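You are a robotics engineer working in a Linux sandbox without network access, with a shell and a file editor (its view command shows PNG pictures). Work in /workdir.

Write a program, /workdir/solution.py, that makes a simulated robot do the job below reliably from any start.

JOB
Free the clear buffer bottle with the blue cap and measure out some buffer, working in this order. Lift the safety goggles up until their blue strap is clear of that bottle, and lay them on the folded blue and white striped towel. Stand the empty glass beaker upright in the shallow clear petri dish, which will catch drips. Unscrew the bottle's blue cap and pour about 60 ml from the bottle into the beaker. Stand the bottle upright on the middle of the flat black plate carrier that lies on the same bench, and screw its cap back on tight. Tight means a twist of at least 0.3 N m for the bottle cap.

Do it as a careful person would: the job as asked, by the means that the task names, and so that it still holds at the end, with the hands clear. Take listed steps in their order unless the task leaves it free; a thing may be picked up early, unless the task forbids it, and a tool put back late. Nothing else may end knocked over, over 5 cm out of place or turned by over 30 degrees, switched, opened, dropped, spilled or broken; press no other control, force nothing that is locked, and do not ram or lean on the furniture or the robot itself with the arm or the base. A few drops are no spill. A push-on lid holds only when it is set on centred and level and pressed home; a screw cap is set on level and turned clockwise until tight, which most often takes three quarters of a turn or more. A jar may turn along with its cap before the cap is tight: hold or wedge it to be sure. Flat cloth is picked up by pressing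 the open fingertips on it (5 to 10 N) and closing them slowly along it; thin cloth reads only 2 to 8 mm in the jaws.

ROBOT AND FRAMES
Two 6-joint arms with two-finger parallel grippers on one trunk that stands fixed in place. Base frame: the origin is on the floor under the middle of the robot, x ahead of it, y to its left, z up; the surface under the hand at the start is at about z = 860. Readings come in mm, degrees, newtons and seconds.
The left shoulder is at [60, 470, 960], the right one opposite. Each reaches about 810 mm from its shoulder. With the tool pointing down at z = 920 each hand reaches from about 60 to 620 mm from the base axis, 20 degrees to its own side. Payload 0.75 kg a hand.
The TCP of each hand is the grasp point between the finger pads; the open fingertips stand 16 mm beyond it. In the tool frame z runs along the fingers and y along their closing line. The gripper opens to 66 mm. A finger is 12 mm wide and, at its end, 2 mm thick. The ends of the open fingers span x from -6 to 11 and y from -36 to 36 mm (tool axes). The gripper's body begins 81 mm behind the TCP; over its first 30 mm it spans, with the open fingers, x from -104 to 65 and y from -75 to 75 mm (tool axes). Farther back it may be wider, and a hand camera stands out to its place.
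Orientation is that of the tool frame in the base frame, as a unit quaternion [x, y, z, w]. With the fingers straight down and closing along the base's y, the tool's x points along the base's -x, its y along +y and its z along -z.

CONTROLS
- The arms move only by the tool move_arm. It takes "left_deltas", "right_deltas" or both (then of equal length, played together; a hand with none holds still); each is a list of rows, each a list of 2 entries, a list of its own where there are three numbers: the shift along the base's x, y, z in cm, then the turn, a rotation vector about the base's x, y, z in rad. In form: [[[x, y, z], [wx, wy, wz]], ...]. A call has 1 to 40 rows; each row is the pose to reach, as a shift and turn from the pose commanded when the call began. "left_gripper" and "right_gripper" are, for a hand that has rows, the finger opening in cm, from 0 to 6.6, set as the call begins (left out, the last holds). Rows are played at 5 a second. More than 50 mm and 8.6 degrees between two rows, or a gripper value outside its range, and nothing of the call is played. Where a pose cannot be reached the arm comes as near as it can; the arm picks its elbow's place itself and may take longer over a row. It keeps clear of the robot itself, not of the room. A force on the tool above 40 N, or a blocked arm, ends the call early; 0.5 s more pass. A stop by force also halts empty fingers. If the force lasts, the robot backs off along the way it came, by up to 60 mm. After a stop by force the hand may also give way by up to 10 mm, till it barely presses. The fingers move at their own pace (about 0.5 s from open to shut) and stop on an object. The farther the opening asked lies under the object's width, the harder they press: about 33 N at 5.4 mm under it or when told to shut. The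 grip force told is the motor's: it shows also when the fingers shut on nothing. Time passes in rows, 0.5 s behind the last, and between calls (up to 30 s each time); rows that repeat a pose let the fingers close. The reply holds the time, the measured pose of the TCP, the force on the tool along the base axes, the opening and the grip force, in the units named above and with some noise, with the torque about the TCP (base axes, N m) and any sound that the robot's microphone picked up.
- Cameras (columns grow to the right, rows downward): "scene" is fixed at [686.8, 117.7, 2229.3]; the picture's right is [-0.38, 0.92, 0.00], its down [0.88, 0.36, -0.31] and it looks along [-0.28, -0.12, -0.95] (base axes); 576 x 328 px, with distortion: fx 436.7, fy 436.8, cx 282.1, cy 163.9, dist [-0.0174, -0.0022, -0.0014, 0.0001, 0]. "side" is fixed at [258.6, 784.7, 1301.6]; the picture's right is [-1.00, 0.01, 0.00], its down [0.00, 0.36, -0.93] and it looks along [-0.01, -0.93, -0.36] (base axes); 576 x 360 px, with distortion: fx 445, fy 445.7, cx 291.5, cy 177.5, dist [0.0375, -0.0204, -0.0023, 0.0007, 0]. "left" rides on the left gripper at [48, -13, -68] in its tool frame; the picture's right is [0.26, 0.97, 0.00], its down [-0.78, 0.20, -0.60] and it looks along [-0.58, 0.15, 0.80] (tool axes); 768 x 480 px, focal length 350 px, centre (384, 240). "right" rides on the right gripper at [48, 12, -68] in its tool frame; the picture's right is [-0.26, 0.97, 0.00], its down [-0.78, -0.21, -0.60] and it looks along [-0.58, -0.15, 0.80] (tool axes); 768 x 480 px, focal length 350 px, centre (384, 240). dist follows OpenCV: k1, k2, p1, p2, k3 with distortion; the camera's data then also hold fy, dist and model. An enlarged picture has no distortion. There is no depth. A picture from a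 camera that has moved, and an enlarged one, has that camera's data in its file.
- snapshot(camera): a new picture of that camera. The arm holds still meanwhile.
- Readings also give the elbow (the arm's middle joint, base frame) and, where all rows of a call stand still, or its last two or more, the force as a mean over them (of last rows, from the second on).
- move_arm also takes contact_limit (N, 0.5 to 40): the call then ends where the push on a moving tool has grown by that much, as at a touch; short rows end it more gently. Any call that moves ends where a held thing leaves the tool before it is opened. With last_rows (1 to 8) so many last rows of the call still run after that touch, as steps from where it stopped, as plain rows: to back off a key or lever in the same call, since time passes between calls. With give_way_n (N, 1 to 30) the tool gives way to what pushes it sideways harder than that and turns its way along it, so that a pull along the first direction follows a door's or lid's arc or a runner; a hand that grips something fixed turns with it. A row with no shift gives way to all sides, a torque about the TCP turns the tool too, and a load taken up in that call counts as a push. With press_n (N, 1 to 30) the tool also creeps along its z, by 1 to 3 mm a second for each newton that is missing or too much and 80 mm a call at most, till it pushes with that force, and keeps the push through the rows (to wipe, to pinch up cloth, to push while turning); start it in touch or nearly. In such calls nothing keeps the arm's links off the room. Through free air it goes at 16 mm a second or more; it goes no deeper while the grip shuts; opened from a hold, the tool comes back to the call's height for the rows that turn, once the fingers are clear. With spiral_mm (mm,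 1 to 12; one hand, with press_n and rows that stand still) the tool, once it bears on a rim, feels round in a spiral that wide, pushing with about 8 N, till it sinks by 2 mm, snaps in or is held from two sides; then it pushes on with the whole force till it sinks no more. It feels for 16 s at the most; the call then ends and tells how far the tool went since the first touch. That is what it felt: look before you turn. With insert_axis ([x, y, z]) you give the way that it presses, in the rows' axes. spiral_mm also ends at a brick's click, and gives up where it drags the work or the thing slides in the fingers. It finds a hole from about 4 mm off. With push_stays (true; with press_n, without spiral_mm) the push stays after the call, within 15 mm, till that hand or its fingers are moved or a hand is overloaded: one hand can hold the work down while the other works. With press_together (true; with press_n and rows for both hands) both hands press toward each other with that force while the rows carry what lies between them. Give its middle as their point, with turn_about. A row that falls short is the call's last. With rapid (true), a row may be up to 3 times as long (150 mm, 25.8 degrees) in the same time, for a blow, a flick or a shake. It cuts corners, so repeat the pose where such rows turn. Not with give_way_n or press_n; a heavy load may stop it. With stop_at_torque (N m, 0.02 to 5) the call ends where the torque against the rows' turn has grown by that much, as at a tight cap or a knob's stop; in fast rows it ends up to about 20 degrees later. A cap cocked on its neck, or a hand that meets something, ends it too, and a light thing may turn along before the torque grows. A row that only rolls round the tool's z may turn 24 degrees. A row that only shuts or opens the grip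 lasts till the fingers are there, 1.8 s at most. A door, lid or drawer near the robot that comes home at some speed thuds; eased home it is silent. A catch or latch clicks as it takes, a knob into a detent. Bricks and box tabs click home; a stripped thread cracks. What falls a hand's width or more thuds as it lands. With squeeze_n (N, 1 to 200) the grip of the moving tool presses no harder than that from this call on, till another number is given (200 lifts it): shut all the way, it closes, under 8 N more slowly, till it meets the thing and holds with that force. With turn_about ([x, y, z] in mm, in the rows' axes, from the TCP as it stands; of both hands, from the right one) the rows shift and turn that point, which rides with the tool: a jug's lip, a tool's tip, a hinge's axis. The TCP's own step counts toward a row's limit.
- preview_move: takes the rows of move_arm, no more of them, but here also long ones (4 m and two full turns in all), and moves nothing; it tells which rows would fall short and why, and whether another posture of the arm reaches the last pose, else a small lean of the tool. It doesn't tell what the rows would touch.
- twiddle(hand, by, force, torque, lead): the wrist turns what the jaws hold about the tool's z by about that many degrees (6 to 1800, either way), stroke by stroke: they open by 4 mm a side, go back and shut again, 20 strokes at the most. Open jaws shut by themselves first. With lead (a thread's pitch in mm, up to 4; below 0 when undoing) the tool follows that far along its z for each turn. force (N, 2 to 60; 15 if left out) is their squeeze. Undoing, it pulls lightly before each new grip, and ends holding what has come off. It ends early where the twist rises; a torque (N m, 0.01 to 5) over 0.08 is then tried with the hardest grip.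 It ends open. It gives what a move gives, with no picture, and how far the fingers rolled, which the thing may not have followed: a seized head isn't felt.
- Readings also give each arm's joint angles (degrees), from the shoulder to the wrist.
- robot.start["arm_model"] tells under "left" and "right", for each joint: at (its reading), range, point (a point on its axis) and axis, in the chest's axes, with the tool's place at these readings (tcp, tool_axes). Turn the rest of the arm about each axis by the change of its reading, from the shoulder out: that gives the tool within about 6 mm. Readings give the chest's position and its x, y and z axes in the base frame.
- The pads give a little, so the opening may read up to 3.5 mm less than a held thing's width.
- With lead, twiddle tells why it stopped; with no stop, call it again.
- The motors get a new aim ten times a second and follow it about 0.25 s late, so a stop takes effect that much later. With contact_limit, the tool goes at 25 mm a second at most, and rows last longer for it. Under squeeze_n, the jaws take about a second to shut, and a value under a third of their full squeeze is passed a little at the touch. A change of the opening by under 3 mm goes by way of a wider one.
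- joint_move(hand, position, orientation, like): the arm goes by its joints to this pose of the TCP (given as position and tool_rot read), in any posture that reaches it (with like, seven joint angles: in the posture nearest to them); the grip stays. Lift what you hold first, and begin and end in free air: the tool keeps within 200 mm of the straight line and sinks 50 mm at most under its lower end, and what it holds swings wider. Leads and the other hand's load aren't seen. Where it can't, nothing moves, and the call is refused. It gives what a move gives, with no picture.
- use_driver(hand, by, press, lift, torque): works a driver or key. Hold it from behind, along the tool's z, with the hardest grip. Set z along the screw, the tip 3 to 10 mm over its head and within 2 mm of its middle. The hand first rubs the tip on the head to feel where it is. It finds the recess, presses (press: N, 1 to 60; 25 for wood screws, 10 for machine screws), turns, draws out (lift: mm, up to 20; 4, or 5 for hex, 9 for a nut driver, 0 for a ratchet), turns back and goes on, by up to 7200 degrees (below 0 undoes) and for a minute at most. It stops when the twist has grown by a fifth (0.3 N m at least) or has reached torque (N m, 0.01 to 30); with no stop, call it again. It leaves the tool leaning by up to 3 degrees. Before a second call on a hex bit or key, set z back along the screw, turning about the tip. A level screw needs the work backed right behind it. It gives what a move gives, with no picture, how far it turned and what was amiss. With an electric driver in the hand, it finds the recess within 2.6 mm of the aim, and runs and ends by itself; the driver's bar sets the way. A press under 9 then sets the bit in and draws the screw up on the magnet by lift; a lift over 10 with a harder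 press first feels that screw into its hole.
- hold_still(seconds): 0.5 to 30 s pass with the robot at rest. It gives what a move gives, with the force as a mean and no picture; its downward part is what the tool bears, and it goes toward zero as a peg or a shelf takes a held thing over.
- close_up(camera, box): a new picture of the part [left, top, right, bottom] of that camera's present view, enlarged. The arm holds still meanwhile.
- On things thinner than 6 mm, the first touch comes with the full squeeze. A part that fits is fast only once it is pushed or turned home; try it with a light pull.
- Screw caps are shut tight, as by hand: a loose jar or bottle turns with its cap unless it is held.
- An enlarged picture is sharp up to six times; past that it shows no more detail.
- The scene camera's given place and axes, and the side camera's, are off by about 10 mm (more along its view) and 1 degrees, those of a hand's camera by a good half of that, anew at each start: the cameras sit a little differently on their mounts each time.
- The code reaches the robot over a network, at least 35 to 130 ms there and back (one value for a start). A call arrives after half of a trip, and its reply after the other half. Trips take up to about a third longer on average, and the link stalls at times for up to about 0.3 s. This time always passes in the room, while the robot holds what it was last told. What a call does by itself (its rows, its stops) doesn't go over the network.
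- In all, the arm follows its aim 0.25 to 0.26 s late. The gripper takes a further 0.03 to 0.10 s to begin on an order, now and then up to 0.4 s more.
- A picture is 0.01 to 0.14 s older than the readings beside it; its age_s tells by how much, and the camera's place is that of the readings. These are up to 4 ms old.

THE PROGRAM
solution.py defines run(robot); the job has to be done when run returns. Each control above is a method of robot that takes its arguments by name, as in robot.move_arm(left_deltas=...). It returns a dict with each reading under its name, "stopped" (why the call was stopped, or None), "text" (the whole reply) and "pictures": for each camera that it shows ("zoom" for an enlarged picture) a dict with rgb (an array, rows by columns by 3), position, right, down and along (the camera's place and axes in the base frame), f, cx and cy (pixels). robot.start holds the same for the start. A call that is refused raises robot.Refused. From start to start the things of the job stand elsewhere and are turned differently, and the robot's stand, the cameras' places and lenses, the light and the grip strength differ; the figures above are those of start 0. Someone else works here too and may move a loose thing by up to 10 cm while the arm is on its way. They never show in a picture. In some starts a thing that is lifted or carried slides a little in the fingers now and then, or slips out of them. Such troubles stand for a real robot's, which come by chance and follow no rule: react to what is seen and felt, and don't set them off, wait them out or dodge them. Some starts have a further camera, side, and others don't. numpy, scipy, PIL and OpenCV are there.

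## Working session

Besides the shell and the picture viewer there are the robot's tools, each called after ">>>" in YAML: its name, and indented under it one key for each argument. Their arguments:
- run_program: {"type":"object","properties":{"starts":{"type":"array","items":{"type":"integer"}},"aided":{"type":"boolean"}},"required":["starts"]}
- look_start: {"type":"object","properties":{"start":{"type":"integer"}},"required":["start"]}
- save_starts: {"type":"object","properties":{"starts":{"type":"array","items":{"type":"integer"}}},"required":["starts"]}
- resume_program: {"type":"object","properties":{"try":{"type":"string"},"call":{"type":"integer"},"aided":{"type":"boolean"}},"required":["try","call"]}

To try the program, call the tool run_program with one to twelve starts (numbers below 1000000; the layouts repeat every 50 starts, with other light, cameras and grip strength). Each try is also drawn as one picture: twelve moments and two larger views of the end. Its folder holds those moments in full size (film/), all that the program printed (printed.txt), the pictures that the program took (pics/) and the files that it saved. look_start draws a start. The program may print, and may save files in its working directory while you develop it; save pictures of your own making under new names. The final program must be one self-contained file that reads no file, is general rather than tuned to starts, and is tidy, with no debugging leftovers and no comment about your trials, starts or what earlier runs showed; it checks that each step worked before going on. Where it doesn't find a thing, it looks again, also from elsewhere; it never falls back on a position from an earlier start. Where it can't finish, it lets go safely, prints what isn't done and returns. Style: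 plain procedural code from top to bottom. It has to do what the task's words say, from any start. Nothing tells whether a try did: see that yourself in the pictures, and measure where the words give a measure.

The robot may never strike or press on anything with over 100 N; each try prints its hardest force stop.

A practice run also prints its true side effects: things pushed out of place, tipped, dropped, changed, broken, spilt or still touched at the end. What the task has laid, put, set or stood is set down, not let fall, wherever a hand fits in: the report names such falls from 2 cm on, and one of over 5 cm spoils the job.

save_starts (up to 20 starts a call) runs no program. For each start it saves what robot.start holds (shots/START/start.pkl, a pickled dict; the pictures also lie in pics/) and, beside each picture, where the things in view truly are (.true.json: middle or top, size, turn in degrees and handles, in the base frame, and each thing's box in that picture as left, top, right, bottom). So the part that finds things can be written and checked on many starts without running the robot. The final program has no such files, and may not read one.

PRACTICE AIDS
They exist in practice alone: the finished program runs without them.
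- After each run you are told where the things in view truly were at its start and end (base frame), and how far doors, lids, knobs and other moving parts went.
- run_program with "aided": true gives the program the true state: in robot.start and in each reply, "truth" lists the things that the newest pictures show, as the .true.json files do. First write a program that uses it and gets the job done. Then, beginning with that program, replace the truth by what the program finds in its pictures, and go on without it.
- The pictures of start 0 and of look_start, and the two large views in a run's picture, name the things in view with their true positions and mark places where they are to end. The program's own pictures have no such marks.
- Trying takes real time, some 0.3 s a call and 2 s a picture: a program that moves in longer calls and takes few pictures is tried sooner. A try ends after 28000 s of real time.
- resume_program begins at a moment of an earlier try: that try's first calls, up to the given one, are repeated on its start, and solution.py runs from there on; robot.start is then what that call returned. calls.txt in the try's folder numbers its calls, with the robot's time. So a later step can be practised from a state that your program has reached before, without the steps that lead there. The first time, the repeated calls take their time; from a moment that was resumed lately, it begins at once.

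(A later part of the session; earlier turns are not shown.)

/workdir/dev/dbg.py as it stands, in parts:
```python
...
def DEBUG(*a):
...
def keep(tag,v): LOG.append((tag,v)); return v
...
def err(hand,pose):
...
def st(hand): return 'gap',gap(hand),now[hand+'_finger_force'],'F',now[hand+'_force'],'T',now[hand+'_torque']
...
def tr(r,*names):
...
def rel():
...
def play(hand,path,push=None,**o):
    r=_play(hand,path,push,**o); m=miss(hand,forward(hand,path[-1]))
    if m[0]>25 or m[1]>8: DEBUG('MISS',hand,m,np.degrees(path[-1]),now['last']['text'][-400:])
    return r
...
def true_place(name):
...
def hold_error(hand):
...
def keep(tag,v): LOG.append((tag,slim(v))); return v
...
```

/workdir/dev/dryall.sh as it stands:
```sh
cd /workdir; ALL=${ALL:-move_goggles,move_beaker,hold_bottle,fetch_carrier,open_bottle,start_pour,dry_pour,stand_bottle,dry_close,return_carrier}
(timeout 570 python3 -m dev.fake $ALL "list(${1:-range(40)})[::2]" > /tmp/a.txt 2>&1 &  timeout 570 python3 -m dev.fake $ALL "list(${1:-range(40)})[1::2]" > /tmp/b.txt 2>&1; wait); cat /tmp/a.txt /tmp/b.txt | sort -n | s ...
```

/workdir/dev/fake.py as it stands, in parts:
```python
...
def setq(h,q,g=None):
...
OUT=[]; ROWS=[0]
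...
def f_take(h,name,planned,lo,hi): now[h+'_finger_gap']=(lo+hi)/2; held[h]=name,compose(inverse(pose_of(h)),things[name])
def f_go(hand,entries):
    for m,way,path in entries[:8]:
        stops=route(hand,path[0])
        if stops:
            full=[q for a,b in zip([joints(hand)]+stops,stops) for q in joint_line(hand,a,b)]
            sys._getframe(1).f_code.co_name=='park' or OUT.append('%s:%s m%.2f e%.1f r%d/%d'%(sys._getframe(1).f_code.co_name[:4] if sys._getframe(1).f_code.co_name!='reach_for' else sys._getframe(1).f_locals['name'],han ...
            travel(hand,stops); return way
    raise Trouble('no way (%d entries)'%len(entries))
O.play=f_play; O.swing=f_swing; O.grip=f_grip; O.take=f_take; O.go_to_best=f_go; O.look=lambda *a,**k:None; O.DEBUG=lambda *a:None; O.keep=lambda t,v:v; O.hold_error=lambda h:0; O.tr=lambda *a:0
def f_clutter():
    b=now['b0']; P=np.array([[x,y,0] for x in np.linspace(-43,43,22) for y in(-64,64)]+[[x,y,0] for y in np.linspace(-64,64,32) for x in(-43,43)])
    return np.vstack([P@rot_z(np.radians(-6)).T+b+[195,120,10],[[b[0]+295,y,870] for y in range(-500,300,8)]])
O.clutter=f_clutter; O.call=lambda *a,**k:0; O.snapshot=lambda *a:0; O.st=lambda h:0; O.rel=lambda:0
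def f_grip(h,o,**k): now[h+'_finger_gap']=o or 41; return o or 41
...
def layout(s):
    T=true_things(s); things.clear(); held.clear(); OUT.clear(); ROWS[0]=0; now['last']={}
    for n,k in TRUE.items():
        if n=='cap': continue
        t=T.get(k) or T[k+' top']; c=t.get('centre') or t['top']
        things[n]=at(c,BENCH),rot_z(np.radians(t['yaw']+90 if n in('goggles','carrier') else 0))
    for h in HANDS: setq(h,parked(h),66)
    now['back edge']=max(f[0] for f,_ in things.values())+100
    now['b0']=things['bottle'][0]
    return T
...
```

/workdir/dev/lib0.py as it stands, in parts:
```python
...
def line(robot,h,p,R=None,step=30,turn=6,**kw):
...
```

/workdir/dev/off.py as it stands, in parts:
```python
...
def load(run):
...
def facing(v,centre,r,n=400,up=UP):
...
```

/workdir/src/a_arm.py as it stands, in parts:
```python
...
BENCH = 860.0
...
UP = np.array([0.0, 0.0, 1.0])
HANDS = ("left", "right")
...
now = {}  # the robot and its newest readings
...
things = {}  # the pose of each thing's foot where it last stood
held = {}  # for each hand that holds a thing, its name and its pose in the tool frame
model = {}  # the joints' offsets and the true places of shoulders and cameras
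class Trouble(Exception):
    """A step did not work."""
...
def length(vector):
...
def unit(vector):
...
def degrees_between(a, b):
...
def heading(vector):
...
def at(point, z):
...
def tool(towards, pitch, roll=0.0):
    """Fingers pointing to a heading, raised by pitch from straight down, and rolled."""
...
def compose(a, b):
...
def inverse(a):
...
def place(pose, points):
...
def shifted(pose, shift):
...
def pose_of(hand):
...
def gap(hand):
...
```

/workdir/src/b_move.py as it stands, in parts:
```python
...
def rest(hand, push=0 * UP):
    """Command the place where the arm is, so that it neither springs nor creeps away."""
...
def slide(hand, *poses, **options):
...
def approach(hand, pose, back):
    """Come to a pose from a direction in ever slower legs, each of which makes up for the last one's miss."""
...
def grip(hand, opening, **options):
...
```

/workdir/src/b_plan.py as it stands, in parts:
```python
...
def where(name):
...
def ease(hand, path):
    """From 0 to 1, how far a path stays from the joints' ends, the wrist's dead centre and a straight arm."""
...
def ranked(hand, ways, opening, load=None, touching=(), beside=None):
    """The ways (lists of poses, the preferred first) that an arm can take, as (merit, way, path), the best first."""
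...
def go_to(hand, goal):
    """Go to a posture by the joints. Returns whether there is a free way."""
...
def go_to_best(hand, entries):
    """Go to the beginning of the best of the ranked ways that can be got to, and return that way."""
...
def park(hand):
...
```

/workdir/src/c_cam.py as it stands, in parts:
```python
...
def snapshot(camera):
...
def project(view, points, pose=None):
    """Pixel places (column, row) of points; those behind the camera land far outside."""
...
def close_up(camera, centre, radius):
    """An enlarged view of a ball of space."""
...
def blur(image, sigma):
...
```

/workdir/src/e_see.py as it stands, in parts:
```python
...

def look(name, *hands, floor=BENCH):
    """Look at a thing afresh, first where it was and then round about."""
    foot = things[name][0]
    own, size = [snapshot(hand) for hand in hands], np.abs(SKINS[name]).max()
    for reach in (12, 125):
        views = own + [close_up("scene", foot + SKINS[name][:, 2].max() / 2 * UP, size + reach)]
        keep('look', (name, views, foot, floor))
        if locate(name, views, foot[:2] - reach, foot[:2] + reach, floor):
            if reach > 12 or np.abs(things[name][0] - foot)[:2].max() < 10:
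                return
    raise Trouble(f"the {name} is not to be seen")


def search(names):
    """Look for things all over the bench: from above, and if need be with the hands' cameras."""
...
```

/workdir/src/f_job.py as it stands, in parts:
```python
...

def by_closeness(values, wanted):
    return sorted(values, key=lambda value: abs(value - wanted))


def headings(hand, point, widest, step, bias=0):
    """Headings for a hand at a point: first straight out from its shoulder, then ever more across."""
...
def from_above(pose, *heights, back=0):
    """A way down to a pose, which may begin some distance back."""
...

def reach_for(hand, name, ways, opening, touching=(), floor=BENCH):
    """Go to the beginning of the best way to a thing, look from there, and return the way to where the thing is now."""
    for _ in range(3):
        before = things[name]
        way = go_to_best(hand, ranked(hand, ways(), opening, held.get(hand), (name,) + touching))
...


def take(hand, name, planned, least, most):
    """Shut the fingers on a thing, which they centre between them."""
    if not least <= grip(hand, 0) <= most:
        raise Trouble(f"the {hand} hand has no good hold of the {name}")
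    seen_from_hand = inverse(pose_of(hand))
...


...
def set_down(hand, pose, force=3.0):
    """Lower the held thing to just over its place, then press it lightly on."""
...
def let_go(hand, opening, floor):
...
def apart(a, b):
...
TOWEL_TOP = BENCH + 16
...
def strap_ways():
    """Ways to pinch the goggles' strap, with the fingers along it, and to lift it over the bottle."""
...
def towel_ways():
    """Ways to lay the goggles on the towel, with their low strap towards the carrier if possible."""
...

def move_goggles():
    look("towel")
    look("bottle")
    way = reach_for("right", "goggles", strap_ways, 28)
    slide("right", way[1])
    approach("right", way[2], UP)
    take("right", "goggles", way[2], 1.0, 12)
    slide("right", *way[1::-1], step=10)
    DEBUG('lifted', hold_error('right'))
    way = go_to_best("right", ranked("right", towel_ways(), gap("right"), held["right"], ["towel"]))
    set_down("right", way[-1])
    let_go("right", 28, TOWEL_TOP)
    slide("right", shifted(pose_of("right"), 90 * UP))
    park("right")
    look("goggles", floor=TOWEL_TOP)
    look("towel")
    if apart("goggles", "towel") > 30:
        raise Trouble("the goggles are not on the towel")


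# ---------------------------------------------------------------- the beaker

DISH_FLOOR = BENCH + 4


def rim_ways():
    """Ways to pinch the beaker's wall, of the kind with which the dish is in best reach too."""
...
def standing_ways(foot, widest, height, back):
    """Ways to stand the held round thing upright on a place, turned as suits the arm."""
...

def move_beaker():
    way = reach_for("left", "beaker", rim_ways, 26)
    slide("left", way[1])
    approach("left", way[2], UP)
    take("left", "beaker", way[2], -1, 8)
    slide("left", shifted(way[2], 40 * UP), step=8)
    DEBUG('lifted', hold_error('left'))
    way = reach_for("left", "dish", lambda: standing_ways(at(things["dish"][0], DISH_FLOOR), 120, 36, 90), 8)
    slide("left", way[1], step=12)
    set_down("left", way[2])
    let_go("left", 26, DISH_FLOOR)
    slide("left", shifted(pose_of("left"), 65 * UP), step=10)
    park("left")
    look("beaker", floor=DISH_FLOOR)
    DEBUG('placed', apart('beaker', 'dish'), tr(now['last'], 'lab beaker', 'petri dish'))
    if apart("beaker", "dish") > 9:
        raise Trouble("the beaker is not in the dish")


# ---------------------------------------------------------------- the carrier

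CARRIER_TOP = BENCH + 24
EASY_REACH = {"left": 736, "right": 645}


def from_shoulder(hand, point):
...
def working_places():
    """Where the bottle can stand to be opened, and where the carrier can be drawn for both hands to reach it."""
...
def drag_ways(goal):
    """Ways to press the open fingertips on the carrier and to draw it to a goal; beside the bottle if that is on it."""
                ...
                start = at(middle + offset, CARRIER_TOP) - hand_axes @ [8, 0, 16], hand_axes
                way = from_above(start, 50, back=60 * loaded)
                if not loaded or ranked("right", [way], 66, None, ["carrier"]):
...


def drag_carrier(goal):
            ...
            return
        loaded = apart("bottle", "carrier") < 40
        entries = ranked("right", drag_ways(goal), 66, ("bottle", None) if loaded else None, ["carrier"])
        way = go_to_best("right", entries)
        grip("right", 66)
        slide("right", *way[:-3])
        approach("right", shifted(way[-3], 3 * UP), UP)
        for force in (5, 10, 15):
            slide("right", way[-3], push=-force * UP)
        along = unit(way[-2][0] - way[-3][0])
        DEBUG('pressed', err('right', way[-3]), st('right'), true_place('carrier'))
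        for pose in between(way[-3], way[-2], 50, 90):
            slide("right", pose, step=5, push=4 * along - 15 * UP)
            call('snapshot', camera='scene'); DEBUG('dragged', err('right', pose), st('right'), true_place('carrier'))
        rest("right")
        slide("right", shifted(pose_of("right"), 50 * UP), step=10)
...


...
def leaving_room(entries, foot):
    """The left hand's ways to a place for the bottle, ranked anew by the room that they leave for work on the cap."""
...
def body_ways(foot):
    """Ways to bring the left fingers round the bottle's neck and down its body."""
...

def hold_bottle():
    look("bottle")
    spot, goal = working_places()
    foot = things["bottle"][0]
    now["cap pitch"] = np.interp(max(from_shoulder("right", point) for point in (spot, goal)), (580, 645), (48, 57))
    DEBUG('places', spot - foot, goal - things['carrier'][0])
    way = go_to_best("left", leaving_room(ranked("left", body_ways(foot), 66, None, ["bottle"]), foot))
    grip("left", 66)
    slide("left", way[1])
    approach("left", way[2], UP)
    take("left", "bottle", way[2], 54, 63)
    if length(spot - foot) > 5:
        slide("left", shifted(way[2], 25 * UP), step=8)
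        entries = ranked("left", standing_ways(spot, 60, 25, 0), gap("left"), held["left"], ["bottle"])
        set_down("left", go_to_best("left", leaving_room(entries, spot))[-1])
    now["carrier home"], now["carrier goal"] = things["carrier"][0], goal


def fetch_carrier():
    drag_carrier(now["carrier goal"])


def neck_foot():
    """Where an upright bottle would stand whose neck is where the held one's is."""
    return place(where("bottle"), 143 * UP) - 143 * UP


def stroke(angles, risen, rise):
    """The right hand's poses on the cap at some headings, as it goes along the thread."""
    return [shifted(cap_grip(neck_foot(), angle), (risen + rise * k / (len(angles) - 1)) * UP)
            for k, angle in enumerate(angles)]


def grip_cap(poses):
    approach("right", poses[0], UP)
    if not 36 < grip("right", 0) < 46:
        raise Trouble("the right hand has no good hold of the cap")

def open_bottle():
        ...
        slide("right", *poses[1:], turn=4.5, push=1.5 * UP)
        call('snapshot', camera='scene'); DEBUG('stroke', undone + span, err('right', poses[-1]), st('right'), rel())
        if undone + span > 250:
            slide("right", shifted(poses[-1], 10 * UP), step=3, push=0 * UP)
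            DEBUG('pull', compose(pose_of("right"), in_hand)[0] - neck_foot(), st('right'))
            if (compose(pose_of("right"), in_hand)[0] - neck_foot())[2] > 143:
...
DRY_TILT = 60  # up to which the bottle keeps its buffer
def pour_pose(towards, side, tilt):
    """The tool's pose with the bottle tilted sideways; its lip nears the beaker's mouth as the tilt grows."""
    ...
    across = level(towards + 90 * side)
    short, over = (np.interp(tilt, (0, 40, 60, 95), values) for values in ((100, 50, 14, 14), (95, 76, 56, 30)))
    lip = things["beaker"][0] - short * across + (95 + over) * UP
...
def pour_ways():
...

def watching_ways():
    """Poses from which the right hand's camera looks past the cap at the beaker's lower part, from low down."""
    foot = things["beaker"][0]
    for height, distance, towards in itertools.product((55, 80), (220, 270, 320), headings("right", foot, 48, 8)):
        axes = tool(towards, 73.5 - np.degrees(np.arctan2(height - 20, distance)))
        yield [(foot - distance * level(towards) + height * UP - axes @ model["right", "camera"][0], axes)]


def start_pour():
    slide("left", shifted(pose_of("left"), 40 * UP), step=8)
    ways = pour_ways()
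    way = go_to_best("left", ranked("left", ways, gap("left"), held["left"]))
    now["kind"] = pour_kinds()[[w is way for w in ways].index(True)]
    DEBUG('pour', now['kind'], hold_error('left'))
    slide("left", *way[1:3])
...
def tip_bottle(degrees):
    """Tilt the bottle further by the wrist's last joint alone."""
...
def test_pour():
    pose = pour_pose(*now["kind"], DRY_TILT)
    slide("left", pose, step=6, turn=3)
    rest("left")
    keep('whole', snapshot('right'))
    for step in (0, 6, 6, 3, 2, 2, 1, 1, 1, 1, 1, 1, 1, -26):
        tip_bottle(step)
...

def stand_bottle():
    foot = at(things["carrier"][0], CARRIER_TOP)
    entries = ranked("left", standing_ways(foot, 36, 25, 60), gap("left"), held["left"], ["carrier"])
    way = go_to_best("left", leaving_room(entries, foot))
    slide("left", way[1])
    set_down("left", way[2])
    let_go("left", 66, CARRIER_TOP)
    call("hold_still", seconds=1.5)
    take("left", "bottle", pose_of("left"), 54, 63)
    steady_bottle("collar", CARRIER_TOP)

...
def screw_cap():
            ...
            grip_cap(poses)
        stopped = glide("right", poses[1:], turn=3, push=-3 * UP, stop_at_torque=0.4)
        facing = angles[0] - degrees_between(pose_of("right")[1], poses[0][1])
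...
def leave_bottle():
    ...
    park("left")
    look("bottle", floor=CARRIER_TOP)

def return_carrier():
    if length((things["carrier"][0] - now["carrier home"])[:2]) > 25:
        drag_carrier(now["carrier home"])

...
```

>>> resume_program:
  try: "028_start7"
  call: 278
  aided: true

```text
start 7: the program ran to its end; ended at 596 s after 80 calls; force stops 0; side effects: none; picture: runs/034_start7/film.png
truly, at the start (base frame, mm): safety goggles middle [365.0, 50.0, 897.0], turned -90.0 degrees; blotting towel top [273.0, -268.0, 876.0], turned 20.0 degrees; lab beaker middle [303.0, 319.0, 907.0], turned -168.0 degrees; petri dish top [457.0, 217.0, 864.0], turned -170.0 degrees; buffer bottle middle [375.0, 50.0, 934.0], turned -90.0 degrees; bench carrier top [512.0, -244.0, 884.0], turned 153.0 degrees; bottle cap middle [375.0, 50.0, 1003.0], turned -90.0 degrees; blotting towel middle [273.0, -268.0, 868.0], turned 20.0 degrees; petri dish middle [457.0, 217.0, 867.0], turned -170.0 degrees; plate carrier middle [510.0, -248.0, 875.0], turned 153.0 degrees; plate lid middle [570.0, 170.0, 872.0], turned -6.0 degrees; microplate middle [570.0, 170.0, 867.0], turned -6.0 degrees; plate nest middle [570.0, 360.0, 872.0], turned -90.0 degrees
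truly, at the end (base frame, mm): safety goggles middle [273.0, -257.0, 913.0], turned -75.0 degrees; blotting towel top [272.0, -267.0, 876.0], turned 20.0 degrees; lab beaker middle [461.0, 218.0, 911.0], turned -167.0 degrees; petri dish top [457.0, 217.0, 864.0], turned -170.0 degrees; buffer bottle middle [507.0, -238.0, 958.0], turned -106.0 degrees
truly, parts that move: bench plate reader read key slides from 0 (shut) to 3 (open) mm: -0 at the start, -0 to -0 on the way, -0 at the end; bench plate reader open key slides from 0 (shut) to 3 (open) mm: -0 at the start, -0 to -0 on the way, -0 at the end; bench plate reader tray slides from 0 (shut) to 190 (open) mm: 0 at the start, 0 to 0 on the way, 0 at the end; incubator door turns from 0 (shut) to 115 (open) degrees: 0 at the start, 0 to 0 on the way, 0 at the end
```

```bash
cd /workdir && cut -c1-230 runs/034_start7/debug.txt | grep -v "cpu\|cap in hand" 
```

```text
[435] sight collar 0.95 [-2.   -3.58  0.  ] [ 484.4  -114.66  884.  ] ([482.0, -114.0, 958.0], -104.0, 0)
[435] MARK resteady call 280
[453] sight cap 0.88 [0.29 0.27 0.  ] [ 485.15 -114.82 1037.53] ([483.0, -113.0, 1045.0], 177.0, 0)
[455] over neck [0. 0. 0.] [ -0.31  -0.34 150.34] cap-b [ 0.  0. 84.] 280 tilt 0 1 b [482.0, -114.0, 958.0] -104
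[457]   on neck [ -0.69  -0.72 140.92] cap-b [ 0.  0. 74.] 281 tilt 0 1 b [482.0, -114.0, 958.0] -104 [6.7, 2.3, 6.8]
[458]   in neck [ -0.62  -0.79 138.69] cap-b [ 0.  0. 73.] 281 tilt 0 0 b [482.0, -114.0, 958.0] -104 [6.1, 1.0, 13.3]
[458] MARK set_cap_on call 291
[463] screw 47 [-0.7 -1.3  0.4  0.5  0.1  0.5] [-0.31, 0.4, 0.2] [0.0, 0.08, 0.01] cap-b [ 0.  0. 72.] 233 tilt 0 0 b [482.0, -114.0, 958.0] -104
[476] screw 95 [-0.8  0.2  1.8  0.1 -0.4  0.6] [-0.17, 0.19, 0.22] [0.23, 0.08, 0.14] cap-b [ 0.  0. 72.] 186 tilt 0 0 b [481.0, -115.0, 958.0] -104
[489] screw 142 [-0.9 -0.5  1.9  0.3 -0.4  0.5] [-0.29, 0.24, 0.25] [0.1, 0.06, 0.01] cap-b [ 0.  0. 71.] 138 tilt 0 0 b [481.0, -115.0, 958.0] -104
[503] screw 190 [ 0.7  0.9  1.8  0.4 -0.1 -0. ] [-0.1, 0.33, 0.24] [-0.02, 0.01, 0.03] cap-b [ 0.  0. 70.] 90 tilt 0 0 b [481.0, -114.0, 958.0] -104
[516] screw 238 [-0.2  0.5  1.   0.3 -0.2  0.3] [-0.26, 0.35, 0.29] [0.09, 0.12, 0.01] cap-b [ 0.  0. 70.] 42 tilt 0 0 b [481.0, -114.0, 958.0] -104
[529] STOP move_arm stopped in row 19 (right hand): the torque grew by the amount asked; the commanded pose is now the measured one
[529] MISS right (2.423017602250324, 9.300534854250083) [ 34.91   9.66  97.41  32.5   25.76 -40.28] right_finger_force: 30.7
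right_joint angles: [31.5, 10.6, 0.0, 95.9, 45.5, 32.2, -55.7]
right_elbow: [155.5, -410.5, 1245.4]
right joints allow a turn about the tool's z of: [230.0, -120.0]
chest position: [-0.0, 0.2, 960.1]
chest axes: [[1.0, 0.0, 0.0], [0.0, 1.0, 0.0], [0.0, 0.0, 1.0]]
stopped in row 19 (right hand): the torque grew by the amount asked; the commanded pose is now the measured one
[529] screw 277 [-1.9  1.1  0.9 -0.8 -1.5  9.2] [-0.2, -0.15, -0.39] [-0.03, -0.06, 0.04] cap-b [-2.  0. 70.] 11 tilt 1 1 b [481.0, -114.0, 958.0] -106
[536] STOP move_arm stopped in row 3 (right hand): the torque grew by the amount asked; the commanded pose is now the measured one
[536] MISS right (1.1075938587815541, 45.70941520212174) [ 34.97   9.28  97.94  32.6   25.6  -40.37] 3
right_finger_force: 32.5
right_joint angles: [23.1, 25.0, 0.0, 74.3, 54.9, 70.4, -85.9]
right_elbow: [226.0, -400.5, 1206.4]
right joints allow a turn about the tool's z of: [260.0, -90.0]
chest position: [-0.0, 0.2, 960.1]
chest axes: [[1.0, 0.0, 0.0], [0.0, 1.0, 0.0], [0.0, 0.0, 1.0]]
stopped in row 3 (right hand): the torque grew by the amount asked; the commanded pose is now the measured one
[536] screw 280 [ 0.1  0.1 -1.1 -0.8 -1.4 45.7] [0.36, -0.18, -0.37] [-0.11, -0.08, 0.04] cap-b [-2.  0. 69.] 10 tilt 2 2 b [480.0, -115.0, 959.0] -106
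[546] MARK screw_cap call 332
[562] locate bottle 0.93 [ 483.58 -115.95  884.  ] 0.0 ['scene'] true ([482.0, -114.0, 958.0], -107.0, 0)
[562] MARK leave_bottle call 339
[579] pressed [ 0.4 -0.9  1.2  0.1 -0.  -0.3] ('gap', 66.0, 0.1, 'F', [-8.4, -8.8, 22.5], 'T', [-0.15, 0.08, 0.06]) ([485.0, -114.0, 884.0], 156.0, None)
[581] dragged [-0.1 -0.1  0.8  0.   0.  -0.4] ('gap', 66.1, 0.1, 'F', [11.9, 11.8, 11.2], 'T', [-0.03, -0.22, -0.21]) ([494.0, -156.0, 884.0], 155.0, None)
[584] dragged [-0.4 -0.8  1.1 -0.2  0.1 -0.2] ('gap', 66.1, 0.1, 'F', [12.1, 10.7, 10.5], 'T', [-0.07, -0.19, -0.18]) ([502.0, -199.0, 884.0], 156.0, None)
[587] dragged [-1.6  2.3  0.9 -0.2  0.2  0.3] ('gap', 65.7, 0.0, 'F', [-15.7, 7.1, 18.4], 'T', [-0.09, -0.38, -0.34]) ([510.0, -238.0, 884.0], 157.0, None)
[596] locate carrier 0.85 [ 511.43 -239.72  860.  ] 247.0 ['scene'] true ([510.0, -238.0, 884.0], 157.0, None)
[596] MARK return_carrier call 358
```

```bash
cd /workdir && cp -r src old/src_c5b && sed -i "s/,now\['last'\]\['text'\]\[-400:\])/)/" dev/dbg.py && cat > dev/v10.py <<'E'
from dev.off import *
L=[v for t,v in load(sys.argv[1]) if t=='pour']; foot=things['beaker'][0]
idx=eval(sys.argv[2]); r=int(sys.argv[3]); F=[facing(L[i],foot+22*UP,46,276) for i in [r]+idx]
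top=[];bot=[]
for f in F[1:]:
    im=bgr(f,1)
    d=np.log(blur(f['rgb'],1.5)+8)-np.log(blur(F[0]['rgb'],1.5)+8); d-=np.median(d[40:100],axis=(0,1)); d=np.clip(128+400*d[...,::-1],0,255).astype(np.uint8).copy()
    for z in range(0,45,10):
        p=project(f,foot+z*UP+38*f['pose'][1][:,0]).astype(int); cv2.line(im,tuple(p),(p[0]+12,p[1]),(0,0,255),1); cv2.line(d,tuple(p),(p[0]+12,p[1]),(0,0,255),1)
    top.append(im[60:240]); bot.append(d[60:240])
cv2.imwrite('/tmp/m.png',np.vstack([np.hstack(top),np.hstack(bot)]))
E
python3 -m dev.v10 028_start7 "[6,8,9,10,11,13]" 3
```

```text
(no output)
```

View /tmp/m.png

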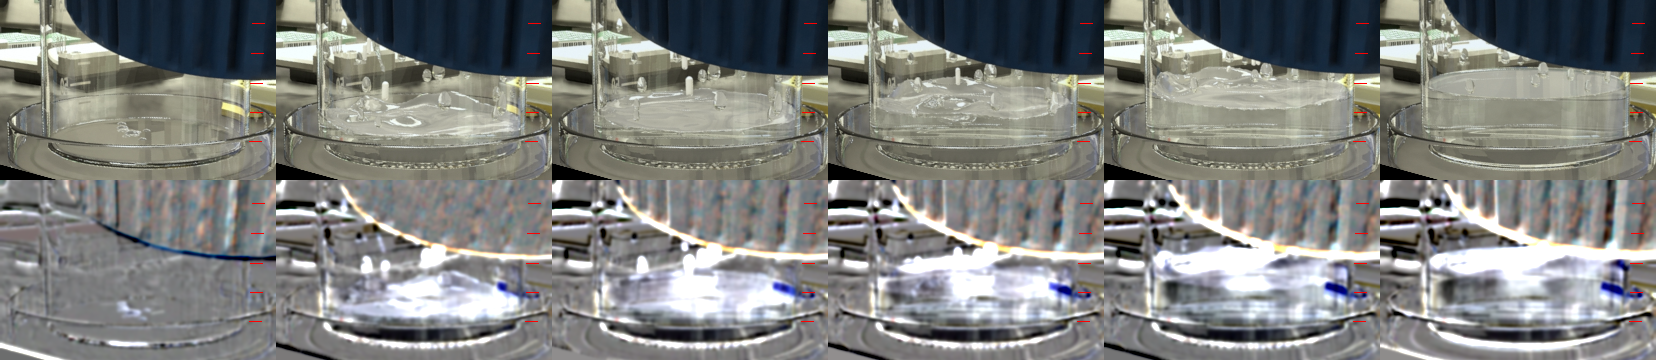

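```bash
cd /workdir && python3 - <<'E'
p='src/f_job.py'; s=open(p).read()

a=s.index('def reach_for'); b=s.index('def take(')
s=s[:a]+'''def reach_for(hand, name, plan, own_camera=True):
    """Go to the beginning of a plan's best way to a thing, look from there, and return the way to where it is now."""
    for _ in range(3):
        before = things[name]
        way = go_to_best(hand, plan())
        look(name, *[hand] * own_camera)
        shift = things[name][0] - before[0]
        if length(shift) < 10 and degrees_between(things[name][1], before[1]) < 15:
            return [shifted(pose, shift) for pose in way]
    raise Trouble(f"the {name} does not stay in its place")


'''+s[b:]
s=s.replace('''def take(hand, name, planned, least, most):
    """Shut the fingers on a thing, which they centre between them."""
    if not least <= grip(hand, 0) <= most:
''','''def holds(hand, name):
    return GAPS[name][0] <= gap(hand) <= GAPS[name][1]


def take(hand, name, planned):
    """Shut the fingers on a thing, which they centre between them."""
    grip(hand, 0)
    if not holds(hand, name):
''')
s=s.replace('''def by_closeness''','''GAPS = {"goggles": (2.5, 12), "beaker": (0.9, 8), "bottle": (53, 63), "cap": (36, 46)}  # of fingers that hold a thing


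def by_closeness''')
a=s.index('def move_goggles'); b=s.index('# ---------------------------------------------------------------- the beaker')
s=s[:a]+'''def move_goggles():
    if "right" not in held:
        grip("right", 28)
        DEBUG('empty gap', grip("left", 0))
        way = reach_for("right", "goggles", lambda: ranked("right", strap_ways(), 28, None, ["goggles"]))
        slide("right", way[1])
        approach("right", way[2], UP)
        take("right", "goggles", way[2])
        slide("right", *way[1::-1], step=10)
    look("towel")
    way = go_to_best("right", ranked("right", towel_ways(), gap("right"), held["right"], ["towel"]))
    set_down("right", way[-1])
    let_go("right", 28, TOWEL_TOP)
    slide("right", shifted(pose_of("right"), 90 * UP))
    park("right")
    bare = things["towel"]
    look("goggles")
    look("towel")
    if length(things["towel"][0] - bare[0]) < 30:
        things["towel"] = bare
    if apart("goggles", "towel") > 30:
        raise Trouble("the goggles are not on the towel")


'''+s[b:]
a=s.index('def move_beaker'); b=s.index('# ---------------------------------------------------------------- the carrier')
s=s[:a]+'''def move_beaker():
    if "left" not in held:
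        grip("left", 26)
        way = reach_for("left", "beaker", lambda: ranked("left", rim_ways(), 26, None, ["beaker"]))
        slide("left", way[1])
        approach("left", way[2], UP)
        take("left", "beaker", way[2])
        slide("left", shifted(way[2], 40 * UP), step=8)
    way = reach_for("left", "dish", lambda: ranked(
        "left", standing_ways(at(things["dish"][0], DISH_FLOOR), 120, 36, 90), 8, held["left"], ["dish"]))
    slide("left", way[1], step=12)
    keep('beaker', (snapshot('left'), close_up('scene', where('beaker')[0] + 45 * UP, 70), where('beaker'), held['left'][1], true_place('beaker')))
    set_down("left", way[2])
    let_go("left", 26, DISH_FLOOR)
    slide("left", shifted(pose_of("left"), 65 * UP), step=10)
    park("left")
    look("beaker")
    look("dish")
    DEBUG('placed', apart('beaker', 'dish'), tr(now['last'], 'lab beaker', 'petri dish'))
    if apart("beaker", "dish") > 9:
        raise Trouble("the beaker is not in the dish")


'''+s[b:]
s=s.replace('way = from_above(start, 50, back=60 * loaded)','way = from_above(start, 50, back=70)')
s=s.replace('''        entries = ranked("right", drag_ways(goal), 66, ("bottle", None) if loaded else None, ["carrier"])
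        way = go_to_best("right", entries)
        grip("right", 66)
''','''        grip("right", 66)
        way = reach_for("right", "carrier", lambda: ranked(
            "right", drag_ways(goal), 66, ("bottle", None) if loaded else None, ["carrier"]), own_camera=False)
        now.setdefault("carrier home", things["carrier"][0])
''')
s=s.replace('''            call('snapshot', camera='scene'); DEBUG('dragged', err('right', pose), st('right'), true_place('carrier'))
''','''        call('snapshot', camera='scene'); DEBUG('dragged', err('right', pose), st('right')[4], true_place('carrier'))
''').replace("err('right', way[-3]), st('right'), true","err('right', way[-3]), st('right')[4], true")
a=s.index('def hold_bottle'); b=s.index('def neck_foot')
s=s[:a]+'''def hold_bottle():
    if "left" not in held:
        grip("left", 66)
        way = reach_for("left", "bottle", lambda: leaving_room(
            ranked("left", body_ways(things["bottle"][0]), 66, None, ["bottle"]), things["bottle"][0]), own_camera=False)
        slide("left", way[1])
        approach("left", way[2], UP)
        take("left", "bottle", way[2])
        rest("left")


def make_room():
    """Bring the bottle and the carrier to where both hands can work on them."""
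    park("left")
    search(["bottle", "carrier"])
    spot, goal = working_places()
    now["cap pitch"] = np.interp(max(from_shoulder("right", point) for point in (spot, goal)), (580, 645), (48, 57))
    DEBUG('places', spot - things["bottle"][0], goal - things['carrier'][0], now["cap pitch"])
    hold_bottle()
    if length(spot - things["bottle"][0]) > 10:
        slide("left", shifted(pose_of("left"), 25 * UP), step=8)
        entries = ranked("left", standing_ways(spot, 60, 25, 0), gap("left"), held["left"], ["bottle"])
        set_down("left", go_to_best("left", leaving_room(entries, spot))[-1])
        settle_bottle(BENCH)
    drag_carrier(goal)


def settle_bottle(floor):
    """Let the bottle stand by itself for a moment, and hold it again."""
    let_go("left", 66, floor)
    call("hold_still", seconds=1.5)
    take("left", "bottle", pose_of("left"))


'''+s[b:]
s=s.replace('''    let_go("left", 66, CARRIER_TOP)
    call("hold_still", seconds=1.5)
    take("left", "bottle", pose_of("left"), 54, 63)
''','''    settle_bottle(CARRIER_TOP)
''')
s=s.replace('''    if not 36 < grip("right", 0) < 46:''','''    grip("right", 0)
    if not holds("right", "cap"):''')
s=s.replace("DEBUG('stroke', undone + span, err('right', poses[-1]), st('right'), rel())","DEBUG('stroke', round(undone + span), err('right', poses[-1]), st('right')[4], rel())").replace("- neck_foot(), st('right'))","- neck_foot(), st('right')[4])")
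a=s.index('def stand_bottle'); b=s.index('    slide("left", way[1])\n    set_down("left", way[2])\n    settle_bottle')
s=s[:a]+'''def stand_bottle():
    def plan():
        foot = at(things["carrier"][0], CARRIER_TOP)
        return leaving_room(ranked("left", standing_ways(foot, 36, 25, 100), gap("left"), held["left"], ["carrier"]), foot)

    way = reach_for("left", "carrier", plan, own_camera=False)
'''+s[b:]
s=s.replace('stop_at_torque=0.4','stop_at_torque=0.5').replace('look("bottle", floor=CARRIER_TOP)','look("bottle")')
s=s.replace('''    if length((things["carrier"][0] - now["carrier home"])[:2]) > 25:
        drag_carrier(now["carrier home"])''','''    home = now.get("carrier home", things["carrier"][0])
    if length(things["carrier"][0] - home) > 25:
        drag_carrier(home)
        look("bottle")
        DEBUG('end', apart('bottle', 'carrier'), true_place('bottle'), true_place('carrier'))''')
s=s.replace('((100, 50, 14, 14), (95, 76, 56, 30))','((100, 50, 10, 10), (95, 76, 56, 30))')
a=s.index('def watching_ways'); b=s.index('def start_pour')
s=s[:a]+'''def watching_ways():
    """Poses from which the right hand's camera looks at the beaker's lower part from low down, beside the cap."""
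    eye, axes = model["right", "camera"]
    ray, foot = axes @ unit([-0.56, -0.27, 1]), things["beaker"][0]
    for distance, towards in itertools.product((220, 260, 300), headings("right", foot, 60, 8)):
        pitch = min(range(30, 90), key=lambda pitch: abs((tool(0, pitch) @ ray)[2] + SLOPE))
        axes = tool(towards - heading(tool(0, pitch) @ ray), pitch)
        yield [(foot + 20 * UP - axes @ (eye + distance * ray), axes)]


SLOPE = 0.17


'''+s[b:]
a=s.index('    for step in (0, 6, 6, 3, 2, 2, 1'); b=s.index('    park("right")\n    slide("left", *[pour_pose')
s=s[:a]+'''    for step in (0, 8, 6, 4, 2, 1.5, 1.5, 1.2, 1.2, -24):
        tip_bottle(step)
        call("hold_still", seconds=3.0)
        v = keep('pour', close_up("right", things["beaker"][0] + 22 * UP, 45))
        DEBUG('tilt', (pose_of('left')[0] - pose[0]).round(1), v['pose'][0], hold_error('left'))
'''+s[b:]
s=s.replace('''    pose = pour_pose(*now["kind"], DRY_TILT)
    slide("left", pose, step=6, turn=3)
    rest("left")
''','''    now['beaker at pour'] = things['beaker'][0]
    pose = pour_pose(*now["kind"], DRY_TILT)
    slide("left", pose, step=6, turn=3)
    rest("left")
''')
s=s.replace('''    slide("left", shifted(pose_of("left"), 40 * UP), step=8)
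    ways = pour_ways()''','''    global SLOPE; SLOPE = (0.17, 0.38)[int(now["whole", "scene"]["f"] * 10) % 2]; DEBUG('slope', SLOPE)
    slide("left", shifted(pose_of("left"), 40 * UP), step=8)
    ways = pour_ways()''')
open(p,'w').write(s)

p='src/e_see.py'; s=open(p).read()
s=s.replace('''def look(name, *hands, floor=BENCH):''','''def look(name, *hands):''').replace('''foot[:2] + reach, floor):''','''foot[:2] + reach, foot[2]):''').replace('(name, views, foot, floor))','(name, views, foot, foot[2]))')
open(p,'w').write(s)
E
cat >> dev/dbg.py <<'E'
_call3=call; INHAND={}
def call(control,**a):
    r=_call3(control,**a)
    for h in HANDS:
        if h not in held: INHAND.pop(h,0); continue
        n=held[h][0]; t=true_place(n)
        if not t or 'left_joint angles' not in now: continue
        p=place(inverse(pose_of(h)),np.array(t[0])); w=compose(pose_of(h),held[h][1]); dt=t[2]-np.degrees(np.arccos(min(w[1][2,2],1)))
        if h in INHAND and length(p-INHAND[h][0])>3.5: DEBUG('SLID',n,(p-INHAND[h][0]).round(0),'tilt off',round(dt),'z',t[0][2],'gap',gap(h))
        INHAND[h]=p,dt
    return r
E
sed -i 's/def f_take(h,name,planned,lo,hi): now\[h+._finger_gap.\]=(lo+hi)\/2;/def f_take(h,name,planned): now[h+"_finger_gap"]=np.mean(GAPS[name]);/; /^def f_swing/d' dev/fake.py
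python3 - <<'E'
p='/workdir/dev/fake.py'; s=open(p).read()
s=s.replace('O.play=f_play; O.swing=f_swing;','O.play=f_play; O.swing=lambda h,q:setq(h,q); O.search=lambda *a:0; O.sight=lambda sh,foot:foot; O.check_cap=lambda:0; O.close_up=lambda *a:{"pose":[0]}; O.command=lambda *a,**k:None; O.true_place=lambda n:0;')
a=s.index('def f_go('); b=s.index('O.play=f_play')
s=s[:a]+'''def f_go(hand,entries):
    for m,way,path in entries[:8]:
        if go_to(hand,path[0]):
            n=sys._getframe(1).f_code.co_name
            if n!='park': OUT.append('%s:%s m%.2f e%.1f'%(n[:4] if n!='reach_for' else sys._getframe(1).f_locals['name'][:4],hand[0],m,ease(hand,path)))
            return way
    raise Trouble('no way (%d entries) in %s'%(len(entries),sys._getframe(1).f_code.co_name))
'''+s[b:]
s=s.replace("O.st=lambda h:0","O.st=lambda h:[0]*9").replace("now['last']={}","now['last']={}; now.pop('carrier home',0)")
s=s.replace("O.grip=f_grip\n_wp","""O.grip=f_grip
def f_screw(): held.pop('right'); slide('right',shifted(pose_of('right'),35*UP)); park('right')
O.screw_cap=f_screw
_wp""")
open(p,'w').write(s)
E
sed -i 's/ALL:-move_goggles.*return_carrier/ALL:-move_goggles,move_beaker,make_room,open_bottle,start_pour,test_pour,stand_bottle,set_cap_on,screw_cap,leave_bottle,return_carrier/' dev/dryall.sh; bash dev/dryall.sh "[0,3,5,12,22,28,35,2,10,16]"
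```

```text
                        ~~~^^^^^^^^
                        ~~~^^^^^^^^
    dry([getattr(O,n) for n in sys.argv[1].split(',')],eval(sys.argv[2]))
    dry([getattr(O,n) for n in sys.argv[1].split(',')],eval(sys.argv[2]))
    f()
    f()
    if command("left", [aim["left"] + turn * part for part in np.linspace(0, 1, int(abs(degrees) / 3) + 2)[1:]]):
    if command("left", [aim["left"] + turn * part for part in np.linspace(0, 1, int(abs(degrees) / 3) + 2)[1:]]):
    tip_bottle(step)
    tip_bottle(step)
    ~^^
    ~^^
    ~~~^^^^^^^^^^^^^^^^^^^^^^^^^^^^^^^^^^^^^^^^^^^^^^^^^^^^^^^^^^^^^^^^^^
    ~~~^^^^^^^^^^^^^^^^^^^^^^^^^^^^^^^^^^^^^^^^^^^^^^^^^^^^^^^^^^^^^^^^^^
    ~~~~~~~~~~^^^^^^
    ~~~~~~~~~~^^^^^^
  File "/workdir/dev/fake.py", line 50, in dry
  File "/workdir/dev/fake.py", line 50, in dry
  File "/workdir/dev/fake.py", line 56, in <module>
  File "/workdir/dev/fake.py", line 56, in <module>
  File "/workdir/src/f_job.py", line 430, in tip_bottle
  File "/workdir/src/f_job.py", line 430, in tip_bottle
  File "/workdir/src/f_job.py", line 441, in test_pour
  File "/workdir/src/f_job.py", line 441, in test_pour
  File "<frozen runpy>", line 203, in _run_module_as_main
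  File "<frozen runpy>", line 203, in _run_module_as_main
  File "<frozen runpy>", line 88, in _run_code
  File "<frozen runpy>", line 88, in _run_code
KeyError: 'left'
KeyError: 'left'
Traceback (most recent call last):
Traceback (most recent call last):
3 4s 190s spot [-15 -30] goal [-24  24]|bott .70|make .77|carr .99|open .43 e.8|star .25|TROUBLE no way (0 entries) in start_pour
```

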